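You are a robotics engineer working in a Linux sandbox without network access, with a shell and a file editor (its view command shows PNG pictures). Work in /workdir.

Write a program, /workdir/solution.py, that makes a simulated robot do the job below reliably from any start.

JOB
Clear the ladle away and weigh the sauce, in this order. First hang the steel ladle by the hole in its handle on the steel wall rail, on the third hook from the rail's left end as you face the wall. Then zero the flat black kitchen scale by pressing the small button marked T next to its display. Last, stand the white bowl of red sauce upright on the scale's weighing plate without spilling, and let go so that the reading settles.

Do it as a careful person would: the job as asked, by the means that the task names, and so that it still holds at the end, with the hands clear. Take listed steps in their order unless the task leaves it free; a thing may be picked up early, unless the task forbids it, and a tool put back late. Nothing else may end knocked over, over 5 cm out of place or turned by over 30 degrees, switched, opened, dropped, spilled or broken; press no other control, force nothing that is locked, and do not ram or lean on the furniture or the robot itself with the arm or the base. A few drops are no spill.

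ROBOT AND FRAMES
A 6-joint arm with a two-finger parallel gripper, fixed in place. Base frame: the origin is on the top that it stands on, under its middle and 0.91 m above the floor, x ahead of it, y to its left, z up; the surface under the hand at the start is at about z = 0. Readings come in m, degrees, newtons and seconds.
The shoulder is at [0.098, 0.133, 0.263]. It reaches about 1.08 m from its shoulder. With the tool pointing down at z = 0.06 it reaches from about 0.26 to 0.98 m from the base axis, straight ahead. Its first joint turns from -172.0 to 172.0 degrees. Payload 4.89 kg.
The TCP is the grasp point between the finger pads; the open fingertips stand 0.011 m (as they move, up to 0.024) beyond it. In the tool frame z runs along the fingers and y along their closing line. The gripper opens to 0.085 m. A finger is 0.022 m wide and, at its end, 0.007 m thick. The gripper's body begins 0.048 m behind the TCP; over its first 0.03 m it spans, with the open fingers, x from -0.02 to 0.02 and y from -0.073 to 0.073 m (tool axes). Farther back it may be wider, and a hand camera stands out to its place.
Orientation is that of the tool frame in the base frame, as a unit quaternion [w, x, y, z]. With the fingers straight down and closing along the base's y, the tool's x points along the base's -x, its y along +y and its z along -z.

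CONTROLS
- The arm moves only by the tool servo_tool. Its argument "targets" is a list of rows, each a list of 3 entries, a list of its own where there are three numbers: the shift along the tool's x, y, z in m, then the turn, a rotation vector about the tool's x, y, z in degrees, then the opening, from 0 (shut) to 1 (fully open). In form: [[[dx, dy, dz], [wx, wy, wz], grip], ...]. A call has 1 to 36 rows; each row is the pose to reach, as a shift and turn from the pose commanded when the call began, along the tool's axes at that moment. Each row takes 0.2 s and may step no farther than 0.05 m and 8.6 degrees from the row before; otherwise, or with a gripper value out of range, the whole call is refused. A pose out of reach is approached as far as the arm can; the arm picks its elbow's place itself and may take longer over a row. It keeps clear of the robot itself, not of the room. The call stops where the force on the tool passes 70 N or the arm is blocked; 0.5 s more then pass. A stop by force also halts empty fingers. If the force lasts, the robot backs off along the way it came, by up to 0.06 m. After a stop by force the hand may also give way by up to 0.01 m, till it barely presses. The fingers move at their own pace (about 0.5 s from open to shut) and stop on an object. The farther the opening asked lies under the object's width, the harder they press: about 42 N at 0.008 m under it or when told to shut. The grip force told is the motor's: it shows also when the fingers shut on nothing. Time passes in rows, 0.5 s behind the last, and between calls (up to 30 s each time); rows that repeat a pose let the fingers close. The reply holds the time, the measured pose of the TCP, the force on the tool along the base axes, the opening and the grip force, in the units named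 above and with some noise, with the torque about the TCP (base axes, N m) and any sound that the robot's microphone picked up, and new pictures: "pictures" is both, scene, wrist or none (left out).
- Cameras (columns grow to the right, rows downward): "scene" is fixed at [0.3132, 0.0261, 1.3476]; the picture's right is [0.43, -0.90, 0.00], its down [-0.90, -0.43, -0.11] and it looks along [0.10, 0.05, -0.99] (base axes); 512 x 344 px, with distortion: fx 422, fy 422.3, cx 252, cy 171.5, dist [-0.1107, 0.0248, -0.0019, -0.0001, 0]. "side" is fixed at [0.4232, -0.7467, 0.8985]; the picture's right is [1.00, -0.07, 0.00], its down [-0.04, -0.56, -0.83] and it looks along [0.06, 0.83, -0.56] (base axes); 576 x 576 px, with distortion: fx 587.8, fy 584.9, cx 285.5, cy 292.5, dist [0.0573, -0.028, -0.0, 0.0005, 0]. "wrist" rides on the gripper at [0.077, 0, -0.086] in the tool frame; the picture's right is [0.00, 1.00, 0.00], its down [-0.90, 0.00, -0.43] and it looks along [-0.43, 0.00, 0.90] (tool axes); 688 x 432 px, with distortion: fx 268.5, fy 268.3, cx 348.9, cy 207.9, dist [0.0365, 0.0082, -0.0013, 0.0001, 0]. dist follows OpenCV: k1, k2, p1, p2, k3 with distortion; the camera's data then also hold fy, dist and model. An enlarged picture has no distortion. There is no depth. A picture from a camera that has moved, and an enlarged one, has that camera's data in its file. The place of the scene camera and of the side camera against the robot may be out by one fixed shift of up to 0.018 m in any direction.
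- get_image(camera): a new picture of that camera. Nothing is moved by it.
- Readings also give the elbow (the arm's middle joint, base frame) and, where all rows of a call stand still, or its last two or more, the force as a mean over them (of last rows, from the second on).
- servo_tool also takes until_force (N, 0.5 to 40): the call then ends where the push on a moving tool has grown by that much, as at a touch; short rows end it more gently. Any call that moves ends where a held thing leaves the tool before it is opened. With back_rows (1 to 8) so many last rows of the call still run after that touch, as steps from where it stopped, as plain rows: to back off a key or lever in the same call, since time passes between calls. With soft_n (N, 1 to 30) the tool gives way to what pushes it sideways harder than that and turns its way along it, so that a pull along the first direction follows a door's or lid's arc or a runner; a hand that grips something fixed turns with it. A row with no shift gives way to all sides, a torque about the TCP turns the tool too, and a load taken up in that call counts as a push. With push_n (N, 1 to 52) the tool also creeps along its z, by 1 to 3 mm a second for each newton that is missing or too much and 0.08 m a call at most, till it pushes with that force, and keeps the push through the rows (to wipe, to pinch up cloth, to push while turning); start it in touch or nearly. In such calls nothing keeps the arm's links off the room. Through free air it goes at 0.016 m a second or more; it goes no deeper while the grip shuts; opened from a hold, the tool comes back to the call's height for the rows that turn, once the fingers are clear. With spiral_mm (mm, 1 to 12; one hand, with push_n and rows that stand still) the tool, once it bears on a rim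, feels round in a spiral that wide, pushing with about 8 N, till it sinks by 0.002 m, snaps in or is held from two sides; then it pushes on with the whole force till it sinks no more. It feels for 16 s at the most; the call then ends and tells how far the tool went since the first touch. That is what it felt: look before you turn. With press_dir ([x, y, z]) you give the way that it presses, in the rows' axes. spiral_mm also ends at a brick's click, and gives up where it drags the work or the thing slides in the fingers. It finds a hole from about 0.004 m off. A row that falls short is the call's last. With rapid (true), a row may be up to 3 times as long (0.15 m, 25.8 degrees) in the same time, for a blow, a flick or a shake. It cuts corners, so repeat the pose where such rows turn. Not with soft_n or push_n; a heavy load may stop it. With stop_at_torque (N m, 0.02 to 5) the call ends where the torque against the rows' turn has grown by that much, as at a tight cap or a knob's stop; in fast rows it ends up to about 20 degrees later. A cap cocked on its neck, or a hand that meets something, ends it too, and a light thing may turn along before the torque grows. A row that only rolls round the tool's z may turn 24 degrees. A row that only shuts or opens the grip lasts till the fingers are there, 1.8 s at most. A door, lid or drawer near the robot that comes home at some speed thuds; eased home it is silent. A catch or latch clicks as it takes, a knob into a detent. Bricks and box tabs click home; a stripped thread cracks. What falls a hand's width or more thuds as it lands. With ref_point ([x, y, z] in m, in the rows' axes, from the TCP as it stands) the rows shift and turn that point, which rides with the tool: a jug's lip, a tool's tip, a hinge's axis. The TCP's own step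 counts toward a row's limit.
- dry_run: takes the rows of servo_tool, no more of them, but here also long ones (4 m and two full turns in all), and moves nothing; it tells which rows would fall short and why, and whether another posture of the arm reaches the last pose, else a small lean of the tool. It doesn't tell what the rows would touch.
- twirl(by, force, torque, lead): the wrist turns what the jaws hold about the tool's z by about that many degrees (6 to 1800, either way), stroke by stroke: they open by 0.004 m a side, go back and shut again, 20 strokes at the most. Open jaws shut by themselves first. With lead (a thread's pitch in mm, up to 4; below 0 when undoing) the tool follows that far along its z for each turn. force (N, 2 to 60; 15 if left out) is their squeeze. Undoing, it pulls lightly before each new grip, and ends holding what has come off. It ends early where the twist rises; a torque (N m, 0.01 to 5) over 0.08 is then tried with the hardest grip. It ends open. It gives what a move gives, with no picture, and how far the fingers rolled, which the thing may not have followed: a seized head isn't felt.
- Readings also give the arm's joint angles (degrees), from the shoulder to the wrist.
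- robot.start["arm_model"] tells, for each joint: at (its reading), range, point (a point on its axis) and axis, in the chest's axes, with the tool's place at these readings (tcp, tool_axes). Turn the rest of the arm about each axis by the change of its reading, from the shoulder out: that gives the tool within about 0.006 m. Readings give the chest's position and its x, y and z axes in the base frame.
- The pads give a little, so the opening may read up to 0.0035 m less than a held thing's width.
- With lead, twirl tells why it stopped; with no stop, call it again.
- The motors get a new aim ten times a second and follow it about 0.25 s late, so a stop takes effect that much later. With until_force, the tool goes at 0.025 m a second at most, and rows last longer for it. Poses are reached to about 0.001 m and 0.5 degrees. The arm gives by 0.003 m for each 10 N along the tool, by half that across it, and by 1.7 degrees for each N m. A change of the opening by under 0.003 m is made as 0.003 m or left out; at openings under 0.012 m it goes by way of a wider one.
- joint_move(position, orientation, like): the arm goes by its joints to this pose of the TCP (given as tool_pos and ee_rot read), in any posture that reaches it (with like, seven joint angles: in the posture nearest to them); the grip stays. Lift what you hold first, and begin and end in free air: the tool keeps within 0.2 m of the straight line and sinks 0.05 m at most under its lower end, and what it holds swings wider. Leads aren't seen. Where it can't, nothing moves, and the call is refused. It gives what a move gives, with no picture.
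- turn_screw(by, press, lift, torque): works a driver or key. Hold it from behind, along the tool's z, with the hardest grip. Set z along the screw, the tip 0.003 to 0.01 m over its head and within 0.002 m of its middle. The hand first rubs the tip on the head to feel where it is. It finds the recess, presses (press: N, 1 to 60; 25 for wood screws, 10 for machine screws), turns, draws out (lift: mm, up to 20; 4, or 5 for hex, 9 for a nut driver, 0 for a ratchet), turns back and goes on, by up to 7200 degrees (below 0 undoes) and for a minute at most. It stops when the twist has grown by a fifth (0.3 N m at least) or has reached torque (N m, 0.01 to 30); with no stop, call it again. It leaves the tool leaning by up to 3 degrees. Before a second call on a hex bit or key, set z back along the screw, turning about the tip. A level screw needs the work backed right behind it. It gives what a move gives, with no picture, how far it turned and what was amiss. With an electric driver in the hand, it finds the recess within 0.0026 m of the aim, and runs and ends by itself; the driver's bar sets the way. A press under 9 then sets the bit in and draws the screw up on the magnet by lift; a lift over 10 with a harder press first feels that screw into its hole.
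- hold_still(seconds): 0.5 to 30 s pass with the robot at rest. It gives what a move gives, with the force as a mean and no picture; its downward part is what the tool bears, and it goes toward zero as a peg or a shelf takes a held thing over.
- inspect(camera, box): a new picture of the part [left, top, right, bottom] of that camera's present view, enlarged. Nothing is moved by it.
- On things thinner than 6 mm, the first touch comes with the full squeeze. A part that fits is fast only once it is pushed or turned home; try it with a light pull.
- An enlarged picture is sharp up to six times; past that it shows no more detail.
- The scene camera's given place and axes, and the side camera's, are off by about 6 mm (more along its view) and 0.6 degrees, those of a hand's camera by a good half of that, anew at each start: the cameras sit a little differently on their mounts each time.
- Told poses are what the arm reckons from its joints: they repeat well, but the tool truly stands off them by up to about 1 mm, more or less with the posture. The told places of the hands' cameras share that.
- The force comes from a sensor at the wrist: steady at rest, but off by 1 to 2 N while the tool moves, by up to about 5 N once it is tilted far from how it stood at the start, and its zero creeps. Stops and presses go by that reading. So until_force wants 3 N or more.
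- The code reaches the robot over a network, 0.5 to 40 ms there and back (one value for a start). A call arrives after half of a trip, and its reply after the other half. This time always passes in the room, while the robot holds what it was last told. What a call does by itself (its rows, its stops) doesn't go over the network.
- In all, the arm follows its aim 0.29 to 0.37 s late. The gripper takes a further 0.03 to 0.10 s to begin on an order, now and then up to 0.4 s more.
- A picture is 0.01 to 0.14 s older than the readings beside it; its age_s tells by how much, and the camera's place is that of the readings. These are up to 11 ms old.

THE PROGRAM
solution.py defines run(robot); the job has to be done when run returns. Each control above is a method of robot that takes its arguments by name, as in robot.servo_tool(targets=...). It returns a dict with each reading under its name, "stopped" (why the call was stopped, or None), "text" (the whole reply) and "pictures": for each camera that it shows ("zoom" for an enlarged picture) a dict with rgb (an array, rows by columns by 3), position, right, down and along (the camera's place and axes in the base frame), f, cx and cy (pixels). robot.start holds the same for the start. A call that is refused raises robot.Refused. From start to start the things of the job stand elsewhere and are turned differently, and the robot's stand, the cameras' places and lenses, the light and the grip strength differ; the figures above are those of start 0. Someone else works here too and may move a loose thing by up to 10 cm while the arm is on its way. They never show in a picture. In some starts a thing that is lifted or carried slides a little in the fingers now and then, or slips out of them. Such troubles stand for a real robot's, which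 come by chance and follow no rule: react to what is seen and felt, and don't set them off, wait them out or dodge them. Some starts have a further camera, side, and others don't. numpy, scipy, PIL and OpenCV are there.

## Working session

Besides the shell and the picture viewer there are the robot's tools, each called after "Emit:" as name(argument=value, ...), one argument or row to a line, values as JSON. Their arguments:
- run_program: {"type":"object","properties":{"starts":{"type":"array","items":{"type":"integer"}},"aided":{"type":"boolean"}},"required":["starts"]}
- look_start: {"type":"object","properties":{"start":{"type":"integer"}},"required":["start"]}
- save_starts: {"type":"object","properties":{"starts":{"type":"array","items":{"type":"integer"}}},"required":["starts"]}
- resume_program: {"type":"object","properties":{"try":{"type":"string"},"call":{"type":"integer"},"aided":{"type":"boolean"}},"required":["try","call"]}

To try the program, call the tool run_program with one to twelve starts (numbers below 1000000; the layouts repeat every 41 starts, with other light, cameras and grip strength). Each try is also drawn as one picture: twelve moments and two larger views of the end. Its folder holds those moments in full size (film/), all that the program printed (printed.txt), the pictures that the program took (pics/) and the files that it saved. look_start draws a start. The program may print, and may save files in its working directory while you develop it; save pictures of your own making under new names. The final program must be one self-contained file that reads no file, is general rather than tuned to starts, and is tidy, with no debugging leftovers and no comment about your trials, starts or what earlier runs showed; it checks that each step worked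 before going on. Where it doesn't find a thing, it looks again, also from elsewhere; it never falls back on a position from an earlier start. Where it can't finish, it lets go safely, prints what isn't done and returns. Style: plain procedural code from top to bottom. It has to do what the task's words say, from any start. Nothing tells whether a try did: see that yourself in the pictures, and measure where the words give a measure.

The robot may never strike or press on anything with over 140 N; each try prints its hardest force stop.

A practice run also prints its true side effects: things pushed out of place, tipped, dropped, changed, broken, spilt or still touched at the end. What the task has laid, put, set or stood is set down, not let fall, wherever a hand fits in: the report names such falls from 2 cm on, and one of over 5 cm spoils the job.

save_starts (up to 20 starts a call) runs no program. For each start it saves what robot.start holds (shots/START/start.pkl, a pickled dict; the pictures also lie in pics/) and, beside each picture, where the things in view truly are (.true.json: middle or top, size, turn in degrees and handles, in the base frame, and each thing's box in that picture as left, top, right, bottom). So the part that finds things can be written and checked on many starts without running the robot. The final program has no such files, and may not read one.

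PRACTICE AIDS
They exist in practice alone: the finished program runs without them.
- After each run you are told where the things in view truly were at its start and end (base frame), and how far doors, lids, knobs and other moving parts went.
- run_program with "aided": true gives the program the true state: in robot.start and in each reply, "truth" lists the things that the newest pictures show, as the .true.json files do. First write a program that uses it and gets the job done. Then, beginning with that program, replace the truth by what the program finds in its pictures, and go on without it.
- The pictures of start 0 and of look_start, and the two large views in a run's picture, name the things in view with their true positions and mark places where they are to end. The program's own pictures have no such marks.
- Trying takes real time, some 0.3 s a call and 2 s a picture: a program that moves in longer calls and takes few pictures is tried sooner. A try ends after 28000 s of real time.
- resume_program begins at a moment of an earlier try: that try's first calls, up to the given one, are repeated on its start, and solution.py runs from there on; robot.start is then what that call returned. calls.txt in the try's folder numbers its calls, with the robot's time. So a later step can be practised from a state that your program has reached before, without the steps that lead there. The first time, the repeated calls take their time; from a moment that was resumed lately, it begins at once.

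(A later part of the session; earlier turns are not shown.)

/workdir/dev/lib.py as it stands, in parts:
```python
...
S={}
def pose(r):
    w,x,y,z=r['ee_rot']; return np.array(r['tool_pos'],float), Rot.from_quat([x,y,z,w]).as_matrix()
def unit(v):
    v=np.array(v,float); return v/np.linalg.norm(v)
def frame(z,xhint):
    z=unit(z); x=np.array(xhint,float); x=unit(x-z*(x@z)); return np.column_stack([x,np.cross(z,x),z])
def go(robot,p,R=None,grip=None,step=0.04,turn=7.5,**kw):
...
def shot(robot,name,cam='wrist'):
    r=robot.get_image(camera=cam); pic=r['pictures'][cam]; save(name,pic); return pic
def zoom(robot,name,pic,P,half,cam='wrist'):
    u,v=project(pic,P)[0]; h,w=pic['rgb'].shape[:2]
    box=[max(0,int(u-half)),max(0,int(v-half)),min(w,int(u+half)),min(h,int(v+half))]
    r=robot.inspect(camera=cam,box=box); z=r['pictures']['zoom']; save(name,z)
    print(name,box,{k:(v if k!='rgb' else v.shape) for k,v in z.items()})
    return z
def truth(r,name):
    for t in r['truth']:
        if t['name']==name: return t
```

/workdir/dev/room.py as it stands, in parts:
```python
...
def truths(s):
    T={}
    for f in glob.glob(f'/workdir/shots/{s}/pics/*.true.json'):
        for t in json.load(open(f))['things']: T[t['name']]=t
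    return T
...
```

```bash
cd /workdir; ls; ls dev runs; cat dev/lib.py; cat dev/mk.sh; cat dev/geo.py
```

```text
dev
pics
runs
shots
solution.py
start0
dev:
a.png
b.png
e1.py
e2.py
e3.py
e4.py
geo.py
hk_b.png
hk_c.png
kin.py
lib.py
m_scene.png
m_side.png
m_wrist.png
mk.sh
mont.py
room.py
summ.py
tile.py

runs:
002_start1
005_start7
006_start7
007_start7
007_start9
008_start9
import numpy as np, cv2, pickle, json
from scipy.spatial.transform import Rotation as Rot
from PIL import Image
S={}
def pose(r):
    w,x,y,z=r['ee_rot']; return np.array(r['tool_pos'],float), Rot.from_quat([x,y,z,w]).as_matrix()
def unit(v):
    v=np.array(v,float); return v/np.linalg.norm(v)
def frame(z,xhint):
    z=unit(z); x=np.array(xhint,float); x=unit(x-z*(x@z)); return np.column_stack([x,np.cross(z,x),z])
def go(robot,p,R=None,grip=None,step=0.04,turn=7.5,**kw):
    p0,R0=pose(S['r'])
    if R is None: R=R0
    if grip is None: grip=S.get('grip',1.0)
    S['grip']=grip
    d=R0.T@(np.array(p,float)-p0); w=Rot.from_matrix(R0.T@R).as_rotvec(degrees=True)
    n=max(1,int(np.ceil(max(np.linalg.norm(d)/step,np.linalg.norm(w)/turn))))
    if n>34:
        rows=[[list(map(float,d*k/n)),list(map(float,w*k/n)),grip] for k in range(1,35)]
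        S['r']=robot.servo_tool(targets=rows,**kw)
        if S['r']['stopped']: print('STOP',S['r']['stopped']); return S['r']
        return go(robot,p,R,grip,step,turn,**kw)
    rows=[[list(map(float,d*k/n)),list(map(float,w*k/n)),grip] for k in range(1,n+1)]
    if 'until_force' not in kw: rows.append(rows[-1])
    S['r']=r=robot.servo_tool(targets=rows,**kw)
    p1,R1=pose(r)
    print('go',np.round(p,4),'err mm',np.round((p1-p)*1000,1),'deg',np.round(Rot.from_matrix(R1.T@R).magnitude()*57.3,2),'q',r['joint angles'],'F',r['force'],'w',r['width'],'stop',r['stopped'])
    return r
def project(pic,P):
    P=np.atleast_2d(P)-pic['position']
    x=P@pic['right'];y=P@pic['down'];z=P@pic['along']
    x=x/z;y=y/z
    if pic.get('dist') is not None:
        k1,k2,p1,p2,k3=pic['dist']; r2=x*x+y*y; g=1+k1*r2+k2*r2*r2+k3*r2**3
        x,y=x*g+2*p1*x*y+p2*(r2+2*x*x), y*g+p1*(r2+2*y*y)+2*p2*x*y
    return np.column_stack([pic['cx']+pic['f']*x,pic['cy']+pic.get('fy',pic['f'])*y])
def save(name,pic):
    pickle.dump({'pic':pic,'r':{k:v for k,v in S['r'].items() if k!='pictures'}},open(name+'.pkl','wb'))
    Image.fromarray(pic['rgb']).save(name+'.png')
def shot(robot,name,cam='wrist'):
    r=robot.get_image(camera=cam); pic=r['pictures'][cam]; save(name,pic); return pic
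def zoom(robot,name,pic,P,half,cam='wrist'):
    u,v=project(pic,P)[0]; h,w=pic['rgb'].shape[:2]
    box=[max(0,int(u-half)),max(0,int(v-half)),min(w,int(u+half)),min(h,int(v+half))]
    r=robot.inspect(camera=cam,box=box); z=r['pictures']['zoom']; save(name,z)
    print(name,box,{k:(v if k!='rgb' else v.shape) for k,v in z.items()})
    return z
def truth(r,name):
    for t in r['truth']:
        if t['name']==name: return t
#!/bin/bash
cat /workdir/dev/lib.py $1 > /workdir/solution.py
import sys; sys.path.insert(0,'/workdir/dev')
from lib import *
np.set_printoptions(precision=4,suppress=True,linewidth=200)
def load(f): return pickle.load(open(f,'rb'))
def rays(pic,uv):
    uv=np.array(uv,float).reshape(-1,1,2)
    K=np.array([[pic['f'],0,pic['cx']],[0,pic.get('fy',pic['f']),pic['cy']],[0,0,1]])
    n=cv2.undistortPoints(uv,K,np.array(pic['dist'],float) if pic.get('dist') is not None else None).reshape(-1,2)
    d=n[:,:1]*pic['right']+n[:,1:]*pic['down']+pic['along']
    return d/np.linalg.norm(d,axis=1,keepdims=True)
def onz(pic,uv,z=0):
    d=rays(pic,uv); return pic['position']+d*((z-pic['position'][2])/d[:,2:])
def tri(obs):
    A=np.zeros((3,3));b=np.zeros(3)
    for pic,uv in obs:
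        d=rays(pic,uv)[0];M=np.eye(3)-np.outer(d,d);A+=M;b+=M@pic['position']
    P=np.linalg.solve(A,b)
    return P,[np.round(project(p,P)[0]-uv,1) for p,uv in obs]
def ortho(pic,x0,x1,y0,y1,res,z=0):
    xs=np.arange(x0,x1,res);ys=np.arange(y1,y0,-res);X,Y=np.meshgrid(xs,ys)
    P=np.stack([X.ravel(),Y.ravel(),np.full(X.size,z)],1)
    uv=project(pic,P); Q=P-pic['position']; zz=Q@pic['along']; bad=(zz<0.02)|(np.linalg.norm(Q,axis=1)>zz*2.2); uv[bad]=-10
    uv=uv.reshape(*X.shape,2).astype(np.float32)
    return cv2.remap(pic['rgb'],uv[...,0],uv[...,1],cv2.INTER_LINEAR)
```

```bash
cd /workdir; cat dev/kin.py; cat dev/room.py; cat dev/e4.py; cat dev/tile.py
```

```text
import numpy as np
from scipy.spatial.transform import Rotation as Rot
UP=np.array([0,0,1.0]); HUB=np.array([0.06,0,0.263])
def fk(q):
    q1,q2,_,q4,q5,q6,q7=np.radians(q)
    u=np.array([np.cos(q1),np.sin(q1),0]);a=np.array([-np.sin(q1),np.cos(q1),0])
    el=HUB+0.007*a+0.425*(np.sin(q2)*u+np.cos(q2)*UP)
    w1=el+0.392*(np.sin(q2+q4)*u+np.cos(q2+q4)*UP)
    ph=q2+q4-q5; e=np.cos(ph)*u-np.sin(ph)*UP; zp=np.sin(ph)*u+np.cos(ph)*UP
    wc=w1+0.127*a+0.1*e
    z=np.cos(q6)*a-np.sin(q6)*zp
    x=-e*np.cos(q7)+np.cross(z,-e)*np.sin(q7)
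    R=np.column_stack([x,np.cross(z,x),z])
    return wc+0.242*z,R,dict(a=a,el=el,w1=w1,wc=wc,e=e)
LIM=np.array([[-170,170],[-95,112],[0,0],[2,164],[-66,273],[-170,170],[-175,175]])
def ik(p,R,wrist=1,sh=1):
    z=R[:,2]; wc=p-0.242*z; v=wc-HUB; rho=np.hypot(v[0],v[1])
    if rho<0.135: return None
    q1=np.arctan2(v[1],v[0])-np.arcsin(0.134/rho) if sh>0 else np.arctan2(v[1],v[0])+np.pi+np.arcsin(0.134/rho)
    q1=(q1+np.pi)%(2*np.pi)-np.pi
    u=np.array([np.cos(q1),np.sin(q1),0]);a=np.array([-np.sin(q1),np.cos(q1),0])
    q6=wrist*np.arccos(np.clip(z@a,-1,1))
    e=-np.cross(a,z)*wrist; e/=np.linalg.norm(e)+1e-12
    ph=np.arctan2(-e[2],e@u)
    w=v-0.1*e; r,h=w@u,w[2]
    c=(r*r+h*h-0.425**2-0.392**2)/(2*0.425*0.392)
    if abs(c)>1: return None
    q4=np.arccos(c); q2=np.arctan2(r,h)-np.arctan2(0.392*np.sin(q4),0.425+0.392*c)
    q7=np.arctan2(R[:,0]@np.cross(z,-e),R[:,0]@-e)
    q=np.degrees([q1,q2,0,q4,q2+q4-ph,q6,q7]); q[4]=(q[4]+76.5)%360-76.5
    return q
def caps(q,open_=0.3):
    p,R,d=fk(q);a,el,w1,wc,e=d['a'],d['el'],d['w1'],d['wc'],d['e'];x,y,z=R.T
    sh=HUB+0.138*a
    hw=0.045+0.012*open_
    return {'base':(HUB-0.16*UP,HUB+0.02*UP,0.065),'shoulder':(sh-0.1*a,sh+0.02*a,0.06),'upper':(sh,el+0.131*a,0.05),'elbow':(el+0.0*a,el+0.14*a,0.058),
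      'fore':(el,w1,0.04),'w1':(w1-0.02*a,w1+0.12*a,0.042),'w2':(w1+0.127*a-0.02*e,wc,0.042),'w3':(wc-0.02*z,wc+0.14*z,0.042),
      'cam':(p+0.03*x-0.12*z,p+0.085*x-0.095*z,0.022),'knuckle':(p-0.07*z-hw*y,p-0.07*z+hw*y,0.02),'back':(p-0.045*x-0.125*z,p-0.045*x-0.10*z,0.02)}
def boxes(): # room frame: origin below third hook
    return {'wall':([-2,0.061,-1],[2,1,2]),'cup':([0.05,-0.272,0.62],[2,1,2]),'counter':([-2,-0.56,-1],[2,1,0]),'rail':([-0.26,0.012,0.555],[0.5,0.061,0.58]),
     'h1':([-0.203,-0.017,0.51],[-0.197,0.02,0.58]),'h2':([-0.103,-0.017,0.51],[-0.097,0.02,0.58]),'h3':([-0.003,-0.017,0.51],[0.003,0.02,0.58]),'h4':([0.097,-0.017,0.51],[0.103,0.02,0.58]),'h5':([0.197,-0.017,0.51],[0.203,0.02,0.58]),
     'blender':([0.32,-0.17,0],[0.52,0.0,0.38]),'spray':([-0.39,-0.08,0],[-0.28,-0.02,0.27])}
def clearance(q,O,th,open_=0.3):
    c,s=np.cos(th),np.sin(th);M=np.array([[c,-s,0],[s,c,0],[0,0,1]])
    C=caps(q,open_); out=[]
    for n,(A,B,r) in C.items():
        P=(np.linspace(A,B,25)-O)@M
        if n in('base',):continue
        for bn,(lo,hi) in boxes().items():
            dd=np.maximum(np.array(lo)-P,P-np.array(hi)); dist=np.linalg.norm(np.maximum(dd,0),axis=1)+np.minimum(dd.max(1),0)
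            out.append((round(dist.min()-r,3),n,bn))
    for n in ('w1','w2','w3','cam','knuckle','back'):
        for m in ('base','shoulder','upper')+(('fore',) if n in('cam','knuckle','back') else ()):
            A=np.linspace(*C[n][:2],15);B=np.linspace(*C[m][:2],25)
            out.append((round(np.linalg.norm(A[:,None]-B,axis=2).min()-C[n][2]-C[m][2],3),n,m))
    return sorted(out)
import sys; sys.path.insert(0,'/workdir/dev')
from geo import *
import glob,time
def truths(s):
    T={}
    for f in glob.glob(f'/workdir/shots/{s}/pics/*.true.json'):
        for t in json.load(open(f))['things']: T[t['name']]=t
    return T
def true_room(s):
    T=truths(s); th=np.radians(T['kitchen scale pan']['yaw']); H=np.array(T['third utensil rail hook']['top']); return th,H
def find_counter(pics):
    res=0.005; half=1.1; n=int(2*half/res)
    votes=np.zeros((720,n*2))
    for pic in pics:
        im=ortho(pic,-half,half,-half,half,res).astype(np.float32)
        ok=cv2.erode((im.max(2)>35).astype(np.uint8),np.ones((7,7)))>0
        im=cv2.GaussianBlur(im,(0,0),1.2)+4
        red=np.log(im[...,0]/im[...,2])
        gx=-cv2.Sobel(red,cv2.CV_32F,1,0)/8; gy=cv2.Sobel(red,cv2.CV_32F,0,1)/8
        g=np.hypot(gx,gy); i,j=np.nonzero(ok&(g>0.02))
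        x=-half+j*res;y=half-i*res; w=np.minimum(g[i,j],0.06)/0.06
        a=np.round(np.degrees(np.arctan2(gy[i,j],gx[i,j]))*2).astype(int)
        for k in range(-24,25):
            b=(a+k)%720; an=np.radians(b/2)
            np.add.at(votes,(b,np.round((x*np.cos(an)+y*np.sin(an))/res).astype(int)+n),w)
    votes=cv2.GaussianBlur(votes,(0,0),sigmaX=1.2,sigmaY=0.5)
    D=int(round(0.62/res))
    front=np.roll(votes,D,1)
    sc=np.sqrt(votes)+np.sqrt(front); sc[:,:n+20]=0; sc[:,n+D:]=0
    b,c=np.unravel_index(sc.argmax(),sc.shape)
    s2=sc.copy(); s2[np.ix_(np.arange(b-16,b+17)%720,np.arange(c-12,c+13))]=0
    return b/2,(c-n)*res,sc.max(),s2.max(),votes[b,c],front[b,c]
if __name__=='__main__':
  for s in range(41):
    d=load(f'shots/{s}/start.pkl'); th,H=true_room(s); nrm=np.array([-np.sin(th),np.cos(th),0])
    t=time.time()
    o=[]
    for cams in (['wrist'],['wrist','scene']):
        a,c,*r=find_counter([d['pictures'][c] for c in cams]); o+=[a-90-np.degrees(th),(c-H@nrm)*1000,*r]
    print(s,np.round(o,1),round(time.time()-t,1))
def rv(axis,deg): return Rot.from_rotvec(unit(axis)*np.radians(deg)).as_matrix()
def run(robot):
    S['r']=robot.start
    H=np.array(truth(robot.start,'third utensil rail hook')['top'])
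    D=frame([0,0,-1],[-1,0,0])
    go(robot,[0.38,-0.1,0.25],D)
    def lad(tag=''):
        r=robot.get_image(camera='wrist'); L=truth(r,'sauce ladle'); 
        c=np.array(L['centre']); a=np.radians(L['yaw']); d=np.array([np.cos(a),np.sin(a),0]); p,R=pose(S['r'])
        print(tag,L['centre'],L['yaw'],L['tilt'],L['handles'],'in tool',np.round((c-p)@R*1000),np.round((np.array(L['handles'][0])-p)@R*1000))
        return c,d,np.array(L['handles'][0])
    for h in (0.12,0.06):
        c,d,g=lad(); R=frame([0,0,-1],-d)
        go(robot,g+[0,0,h],R,grip=0.6)
    c,d,g=lad()
    go(robot,[g[0],g[1],0.032],R)
    go(robot,[g[0],g[1],0.032],R,grip=0)
    r=robot.hold_still(seconds=0.5)
    go(robot,[g[0],g[1],0.06],R)
    st=np.array([0.5,0.1,0.06]); 
    go(robot,(st+[g[0],g[1],0.06])/2,frame([0,0,-1],[-1,0,0]))
    R=frame([0,0,-1],[0,1,0]); go(robot,st,R)
    R2=rv([0,1,0],25)@R
    go(robot,[st[0],st[1],0.032],R2,step=0.01); lad('before release')
    go(robot,[st[0],st[1],0.032],R2,grip=0.3); lad('open a bit')
    go(robot,[st[0],st[1],0.04],R2,grip=0.6); lad('open')
    go(robot,[st[0],st[1],0.12],R); 
    for k in range(4):
        c,d,g=lad('rest'); S['r']=robot.hold_still(seconds=0.7)
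    pic=shot(robot,'r0'); zoom(robot,'r0z',pic,c,130)
    # handle direction
    d2=unit(d); b=np.radians(20)
    z=np.array([0,0,-1])*np.cos(b)+d2*np.sin(b)
    R=frame(z,-d2); g=g+d2*0.01
    p=np.array([g[0],g[1],0.029])-d2*0.005
    go(robot,p-0.06*z,R,grip=0.5)
    go(robot,p,R,step=0.015); lad('around'); shot(robot,'g0')
    go(robot,p,R,grip=0); S['r']=r=robot.hold_still(seconds=0.7); print(r['width'],r['gripper_force'],r['force']); lad('closed'); shot(robot,'g1')
    go(robot,p+[0,0,0.05],R,step=0.01); r=robot.hold_still(seconds=0.7); print(r['width'],r['gripper_force'],r['force']); lad('lifted'); shot(robot,'g2')
    r=robot.hold_still(seconds=5);  lad('5 s later')
    go(robot,[0.42,0.0,0.25],R)
    Rh=frame([0,np.cos(b),-np.sin(b)],[0,0,1])
    go(robot,[H[0],H[1]-0.15,0.42],Rh); lad('upright'); shot(robot,'h0')
    go(robot,[H[0],H[1]-0.06,0.45],Rh); lad('upright'); pic=shot(robot,'h1'); zoom(robot,'h1z',pic,H,100)
    sp=shot(robot,'side','side'); zoom(robot,'sidez',sp,H+[0,-0.05,-0.05],70,'side')
import sys
from PIL import Image, ImageDraw
out=sys.argv[1]; cols=int(sys.argv[2]); fs=sys.argv[3:]
ims=[Image.open(f).convert('RGB') for f in fs]
w=max(i.width for i in ims);h=max(i.height for i in ims)
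M=Image.new('RGB',(w*cols,h*((len(ims)+cols-1)//cols)))
for i,im in enumerate(ims):
    ImageDraw.Draw(im).text((4,4),'/'.join(fs[i].split('/')[-2:]),fill=(0,255,0)); M.paste(im,((i%cols)*w,(i//cols)*h))
M.save(out)
```

```bash
cd /workdir; python dev/tile.py dev/a.png 2 runs/008_start9/r0.png runs/008_start9/r0z.png runs/008_start9/g0.png runs/008_start9/g2.png runs/008_start9/h1.png runs/008_start9/h1z.png; python dev/tile.py dev/b.png 2 runs/005_start7/h0.png runs/005_start7/h0z.png runs/005_start7/h1.png runs/005_start7/h1z.png runs/005_start7/b0.png runs/005_start7/over.png; ls runs/005_start7 runs/008_start9; cat runs/008_start9/printed.txt | head -60
```

```text
runs/005_start7:
b0.pkl
b0.png
calls.txt
film
film.png
h0.pkl
h0.png
h0z.pkl
h0z.png
h1.pkl
h1.png
h1z.pkl
h1z.png
l0.pkl
l0.png
l0h.pkl
l0h.png
l0z.pkl
l0z.png
l1.pkl
l1.png
l1z.pkl
l1z.png
over.pkl
over.png
pics
printed.txt
side.pkl
side.png
side2.pkl
side2.png
sideT.pkl
sideT.png
sideh.pkl
sideh.png
sidel.pkl
sidel.png
solution.py
t0.pkl
t0.png
t0z.pkl
t0z.png

runs/008_start9:
calls.txt
film
film.png
g0.pkl
g0.png
g1.pkl
g1.png
g2.pkl
g2.png
h0.pkl
h0.png
h1.pkl
h1.png
h1z.pkl
h1z.png
pics
printed.txt
r0.pkl
r0.png
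r0z.pkl
r0z.png
side.pkl
side.png
sidez.pkl
sidez.png
solution.py
go [ 0.38 -0.1   0.25] err mm [-0.4  1.   0. ] deg 0.11 q [-40.9, -20.2, 0.0, 135.8, 115.6, 90.0, -40.9] F [-0.3, 0.2, 0.7] w 0.0853 stop None
 [0.426, 0.146, 0.03] -139.0 0 [[0.456, 0.171, 0.019]] in tool [-46. 245. 220.] [-76. 270. 232.]
go [0.456 0.171 0.139] err mm [ 0.2 -0.3 -0.7] deg 0.2 q [5.2, 8.3, 0.0, 132.2, 140.4, 89.9, 144.1] F [-0.1, -0.4, 0.6] w 0.0513 stop None
 [0.426, 0.146, 0.03] -139.0 0 [[0.456, 0.171, 0.019]] in tool [-39.  -1. 108.] [  0.  -0. 119.]
go [0.456 0.171 0.079] err mm [-0.4 -0.8  0.4] deg 0.38 q [5.3, 17.4, 0.0, 135.0, 152.6, 90.2, 144.2] F [0.0, -0.1, 0.4] w 0.0513 stop None
 [0.426, 0.146, 0.03] -139.0 0 [[0.456, 0.171, 0.019]] in tool [-38.  -2.  49.] [ 1. -1. 60.]
go [0.456 0.171 0.032] err mm [ 0.4 -0.4 -0.1] deg 0.43 q [5.2, 25.8, 0.0, 135.5, 161.1, 89.9, 144.6] F [-0.1, 0.2, 0.3] w 0.0513 stop None
go [0.456 0.171 0.032] err mm [-0.1  0.5  0.1] deg 0.27 q [5.3, 25.8, 0.0, 135.5, 161.1, 89.9, 144.1] F [0.1, 0.0, 0.2] w 0.0165 stop None
go [0.456 0.171 0.06 ] err mm [-0.5  0.3 -0.1] deg 0.47 q [5.4, 20.8, 0.0, 135.5, 156.6, 90.1, 144.2] F [-0.1, -0.1, -1.3] w 0.0165 stop None
go [0.478  0.1355 0.06  ] err mm [ 0.5  0.1 -0.1] deg 0.53 q [0.3, 21.5, 0.0, 133.8, 155.3, 90.2, 0.8] F [-0.3, 0.7, -1.1] w 0.0165 stop None
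go [0.5  0.1  0.06] err mm [ 0.4 -0.2 -0.7] deg 0.3 q [-4.6, 22.5, 0.0, 132.1, 154.7, 89.8, 85.2] F [-0.2, 0.3, -0.7] w 0.0165 stop None
go [0.5   0.1   0.032] err mm [-0.4 -0.4  1.3] deg 0.33 q [-3.5, 32.4, 0.0, 114.1, 121.5, 91.8, 86.8] F [-0.1, -0.9, 1.9] w 0.0165 stop None
before release [0.498, 0.06, 0.03] -90.0 28 [[0.494, 0.099, 0.021]] in tool [-40.  -0.   4.] [-1.  0. 14.]
go [0.5   0.1   0.032] err mm [ 0.2  0.6 -1. ] deg 0.5 q [-3.7, 32.8, 0.0, 113.9, 121.5, 91.2, 86.4] F [-0.4, -0.6, 0.7] w 0.0261 stop None
open a bit [0.509, 0.062, 0.025] -88.0 56 [[0.5, 0.1, 0.017]] in tool [-39.  10.   1.] [-1.  6. 13.]
go [0.5  0.1  0.04] err mm [-0.2 -0.1  0.2] deg 0.33 q [-3.5, 31.6, 0.0, 114.0, 120.6, 91.8, 86.9] F [0.3, -0.3, -0.8] w 0.0508 stop None
open [0.509, 0.062, 0.025] -88.0 56 [[0.5, 0.1, 0.017]] in tool [-38.  15.  10.] [ 0. 10. 21.]
go [0.5  0.1  0.12] err mm [-0.1 -0.6 -0.1] deg 0.23 q [-4.6, 13.2, 0.0, 130.2, 143.4, 89.9, 85.6] F [-0.1, -0.6, -0.6] w 0.0508 stop None
rest [0.509, 0.062, 0.025] -88.0 56 [[0.5, 0.1, 0.017]] in tool [-38.   9.  95.] [  0.   0. 103.]
rest [0.509, 0.062, 0.025] -88.0 56 [[0.5, 0.1, 0.017]] in tool [-38.   9.  95.] [  0.   0. 103.]
rest [0.509, 0.062, 0.025] -88.0 56 [[0.5, 0.1, 0.017]] in tool [-38.   9.  95.] [  0.   0. 103.]
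rest [0.509, 0.062, 0.025] -88.0 56 [[0.5, 0.1, 0.017]] in tool [-38.   9.  95.] [  0.   0. 103.]
r0z [231, 109, 491, 369] {'position': array([0.4995, 0.1755, 0.2064]), 'right': array([ 1.e+00, -3.e-03, -6.e-04]), 'down': array([-0.0025, -0.9046,  0.4264]), 'along': array([-0.0018, -0.4264, -0.9046]), 'f': 451.2, 'cx': 324.2, 'cy': 165.2, 'age_s': 0.04, 'rgb': (433, 688, 3)}
go [0.4995 0.1155 0.0854] err mm [0.1 0.4 0.5] deg 0.4 q [8.2, 22.5, 0.0, 127.3, 147.8, 109.8, 96.8] F [-0.3, -1.2, -0.2] w 0.0429 stop None
go [0.5002 0.095  0.029 ] err mm [ 0.1 -0.2 -0.1] deg 0.15 q [5.6, 31.0, 0.0, 129.1, 158.8, 110.0, 93.8] F [-0.3, -0.5, 0.3] w 0.0429 stop None
around [0.509, 0.062, 0.025] -88.0 56 [[0.5, 0.1, 0.017]] in tool [-30.   7.  15.] [ 9. -0.  9.]
go [0.5002 0.095  0.029 ] err mm [ 0.  -0.2 -0.1] deg 0.15 q [5.6, 31.0, 0.0, 129.1, 158.8, 109.9, 93.7] F [-0.7, -0.6, -0.2] w 0.0035 stop None
0.0035 32.4 [-0.5, -0.7, -0.3]
closed [0.521, 0.066, 0.021] -76.0 93 [[0.501, 0.1, 0.016]] in tool [-25.  20.  18.] [ 9.  1. 10.]
go [0.5002 0.095  0.079 ] err mm [ 0.1 -0.2 -0.2] deg 0.61 q [5.8, 23.3, 0.0, 128.2, 149.6, 110.2, 94.4] F [-0.3, -0.9, -1.8] w 0.0035 stop None
0.0035 32.5 [-0.5, -0.9, -1.8]
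lifted [0.521, 0.065, 0.07] -76.0 93 [[0.502, 0.1, 0.066]] in tool [-25.  20.  19.] [ 9.  2. 10.]
5 s later [0.521, 0.065, 0.07] -76.0 93 [[0.502, 0.1, 0.066]] in tool [-25.  20.  19.] [ 9.  2. 10.]
go [0.42 0.   0.25] err mm [-0.8 -0.3 -0.2] deg 0.13 q [-8.5, -12.5, 0.0, 134.4, 125.6, 109.5, 78.7] F [0.1, -0.7, -1.9] w 0.0035 stop None
go [0.4   0.139 0.42 ] err mm [-0.2 -1.3  0.1] deg 0.37 q [-37.2, -14.8, 0.0, 117.4, 43.5, 41.5, 23.8] F [1.7, 0.2, 0.2] w 0.0035 stop None
upright [0.42, 0.145, 0.389] -10.0 78 [[0.401, 0.147, 0.424]] in tool [-27.  20.  17.] [7. 1. 7.]
go [0.4   0.229 0.45 ] err mm [-0.4  0.5  0.8] deg 0.32 q [-22.9, -19.8, 0.0, 118.0, 51.1, 30.1, 39.0] F [1.5, 0.0, 0.3] w 0.0035 stop None
upright [0.419, 0.236, 0.419] -11.0 79 [[0.401, 0.238, 0.455]] in tool [-28.  20.  17.] [7. 1. 7.]
h1z [250, 0, 450, 168] {'position': array([0.3992, 0.1739, 0.5523]), 'right': array([ 1.0e+00,  7.0e-04, -2.2e-03]), 'down': array([-0.0011, -0.7105, -0.7036]), 'along': array([-0.002 ,  0.7036, -0.7105]), 'f': 713.2, 'cx': 341.1, 'cy': 538.4, 'age_s': 0.045, 'rgb': (433, 688, 3)}
sidez [126, 82, 266, 222] {'position': array([ 0.4512, -0.9433,  1.2479]), 'right': array([ 0.9958, -0.0913,  0.    ]), 'down': array([-0.0634, -0.6917, -0.7194]), 'along': array([ 0.0657,  0.7164, -0.6946]), 'f': 3197.9, 'cx': 655.3, 'cy': 866.8, 'age_s': 0.123, 'rgb': (576, 576, 3)}
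```

View /workdir/dev/a.png

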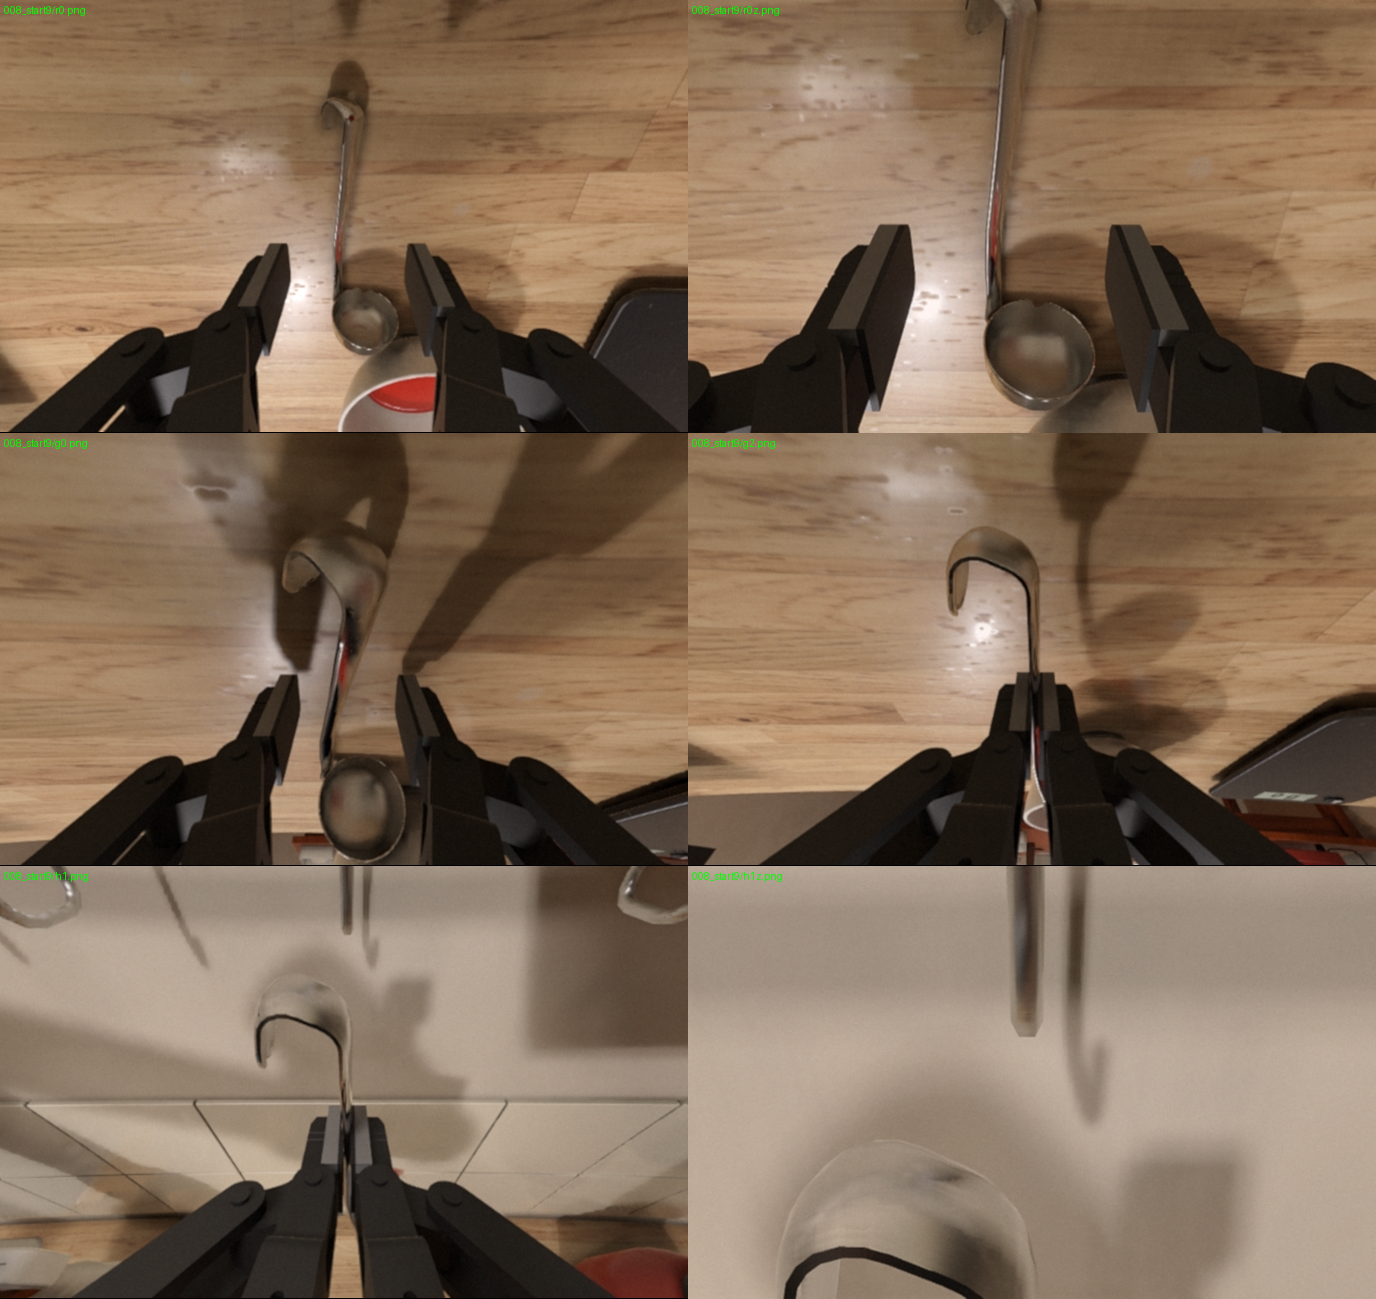

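View /workdir/dev/b.png

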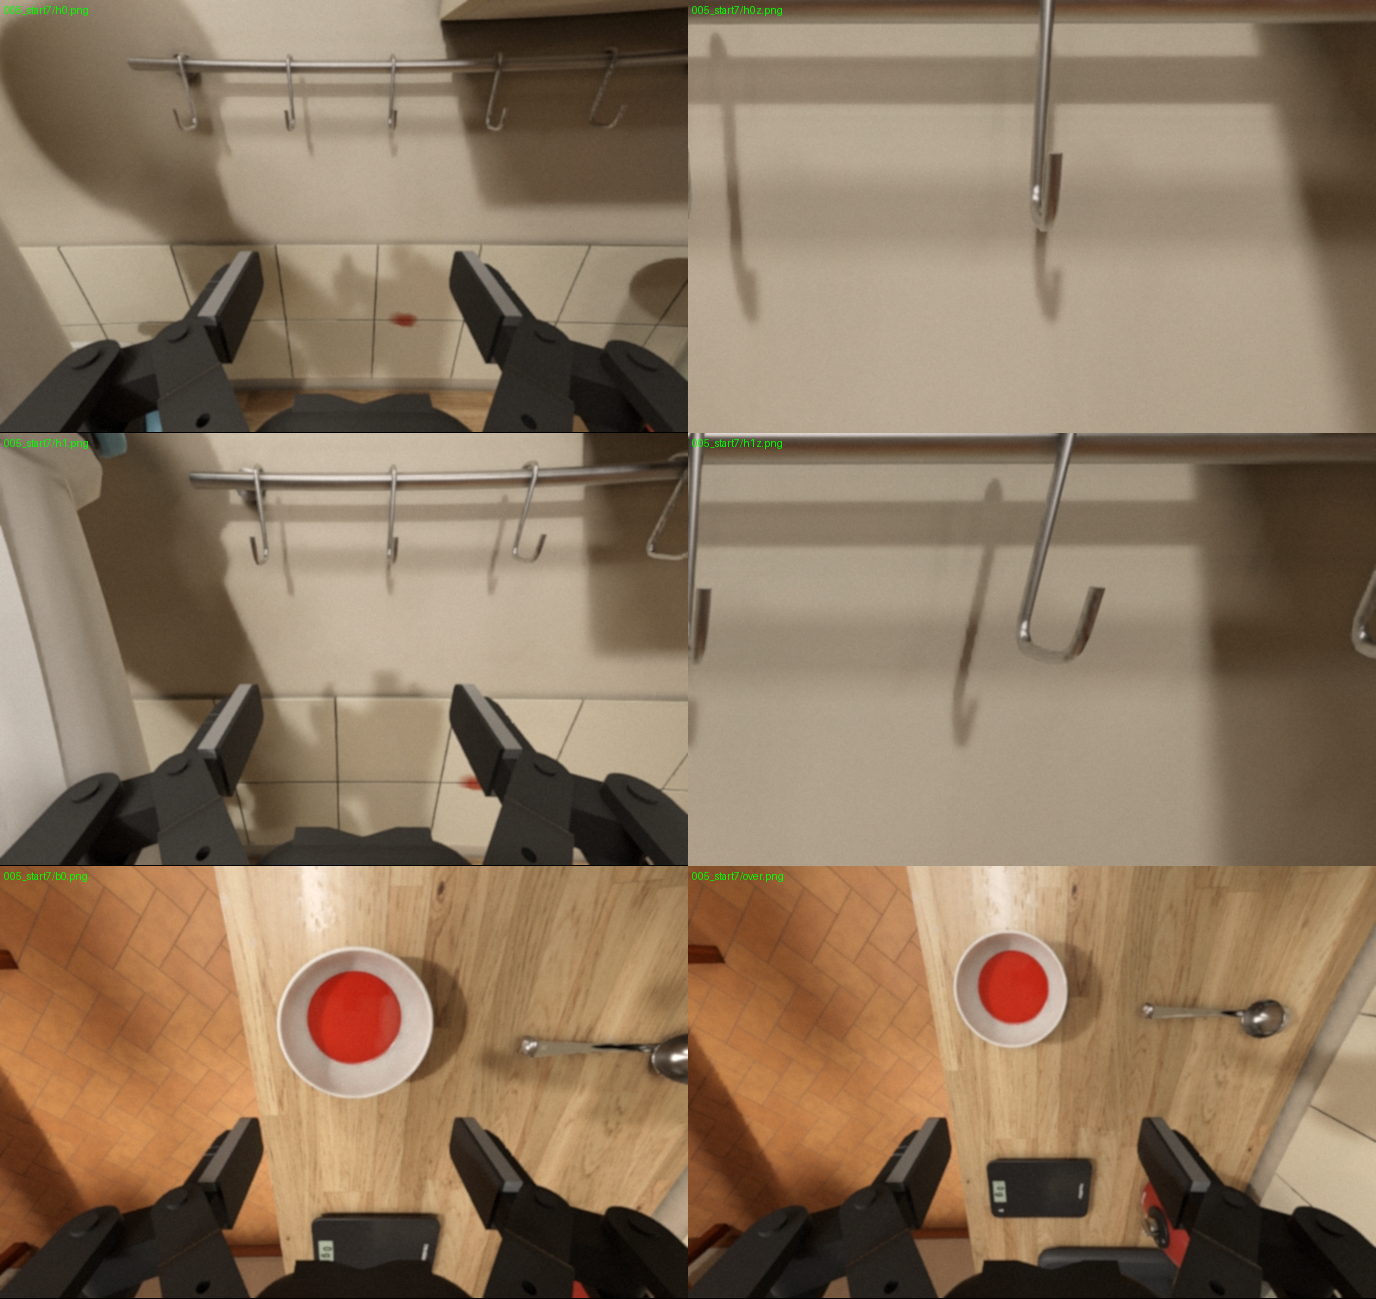

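```bash
cd /workdir; cat runs/008_start9/calls.txt | cut -c1-150 | tail -12; python - <<'E'
import sys; sys.path.insert(0,'dev')
from room import *
for k,v in truths(9).items(): print(v)
E
```

```text
42 48.0 s hold_still
43 48.1 s get_image
44 50.2 s servo_tool
45 53.5 s servo_tool
46 53.5 s get_image
47 53.5 s get_image
48 55.2 s servo_tool
49 55.3 s get_image
50 55.3 s get_image
51 55.5 s inspect
52 55.8 s get_image
53 56.0 s inspect
{'name': 'sauce ladle', 'centre': [0.426, 0.146, 0.03], 'size': [0.201, 0.056, 0.059], 'yaw': -139.0, 'tilt': 0, 'foot_top_z': [0.0, 0.059], 'handles': [[0.456, 0.171, 0.019]], 'box': [217, 197, 236, 230]}
{'name': 'third utensil rail hook', 'top': [0.4, 0.289, 0.515], 'size': [0.008, 0.015], 'yaw': 0.0}
{'name': 'kitchen scale tare button', 'centre': [0.868, -0.186, 0.019], 'handles': [[0.868, -0.186, 0.021]], 'moves': 'slides', 'axis': [0.0, 0.0, -1.0], 'now': -0.0, 'shut_open': [0.0, 0.002], 'box': [394, 223, 400, 228]}
{'name': 'small bowl', 'centre': [0.571, -0.067, 0.034], 'size': [0.15, 0.148, 0.068], 'yaw': 166.0, 'tilt': 0, 'foot_top_z': [0.0, 0.068], 'box': [282, 212, 329, 259]}
{'name': 'kitchen scale pan', 'top': [0.813, -0.082, 0.018], 'size': [0.146, 0.14], 'yaw': 0.0}
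{'name': 'left wall cupboard door', 'centre': [0.65, 0.027, 0.969], 'handles': [[0.814, -0.006, 0.72]], 'moves': 'turns', 'axis': [0.0, 0.0, -1.0], 'pivot': [0.452, 0.018, 0.97], 'now': 0.0, 'shut_open': [0.0, 108.0], 'box': [259, -14, 503, 171]}
```

```bash
cd /workdir; cat > dev/e5.py <<'E'
def rv(axis,deg): return Rot.from_rotvec(unit(axis)*np.radians(deg)).as_matrix()
def run(robot):
    S['r']=robot.hold_still(seconds=0.5); S['grip']=0
    H=np.array([0.4,0.289,0.515]); b=np.radians(20)
    def lad(tag=''):
        r=robot.get_image(camera='wrist'); L=truth(r,'sauce ladle'); p,R=pose(S['r'])
        print(tag,L and (L['centre'],L['yaw'],L['tilt'],L['handles'],'in tool',np.round((np.array(L['centre'])-p)@R*1000)))
    def both(n):
        shot(robot,n); sp=robot.get_image(camera='side')['pictures']['side']; zoom(robot,n+'s',sp,H+[0,0,-0.06],60,'side')
    R=rv([0,1,0],12.6)@frame([0,np.cos(b),-np.sin(b)],[0,0,1])
    c=np.array([0.0536,-0.0134,-0.0064])
    def at(P,**k): return go(robot,np.array(P)-R@c,R,**k)
    at([H[0],H[1]-0.045,0.533]); lad(); both('a0')
    at([H[0],H[1]+0.0015,0.533],step=0.005,until_force=4); lad(); both('a1')
    at([H[0],H[1]+0.0015,0.5],step=0.003,until_force=3); lad(); both('a2')
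    S['r']=r=robot.hold_still(seconds=0.5); print(r['text'])
    p,_=pose(r); print('curl',p+R@c)
    go(robot,p,R,grip=0.15); lad(); both('a3')
    go(robot,p,R,grip=0.45); lad()
    go(robot,p-0.07*R[:,2],R,step=0.01); lad(); both('a4')
    S['r']=robot.hold_still(seconds=3); lad()
    go(robot,H+[0,-0.2,-0.03],frame([0,1,-0.2],[0,0,1]),grip=1); lad(); both('a5')
E
dev/mk.sh dev/e5.py
```

```text
(no output)
```

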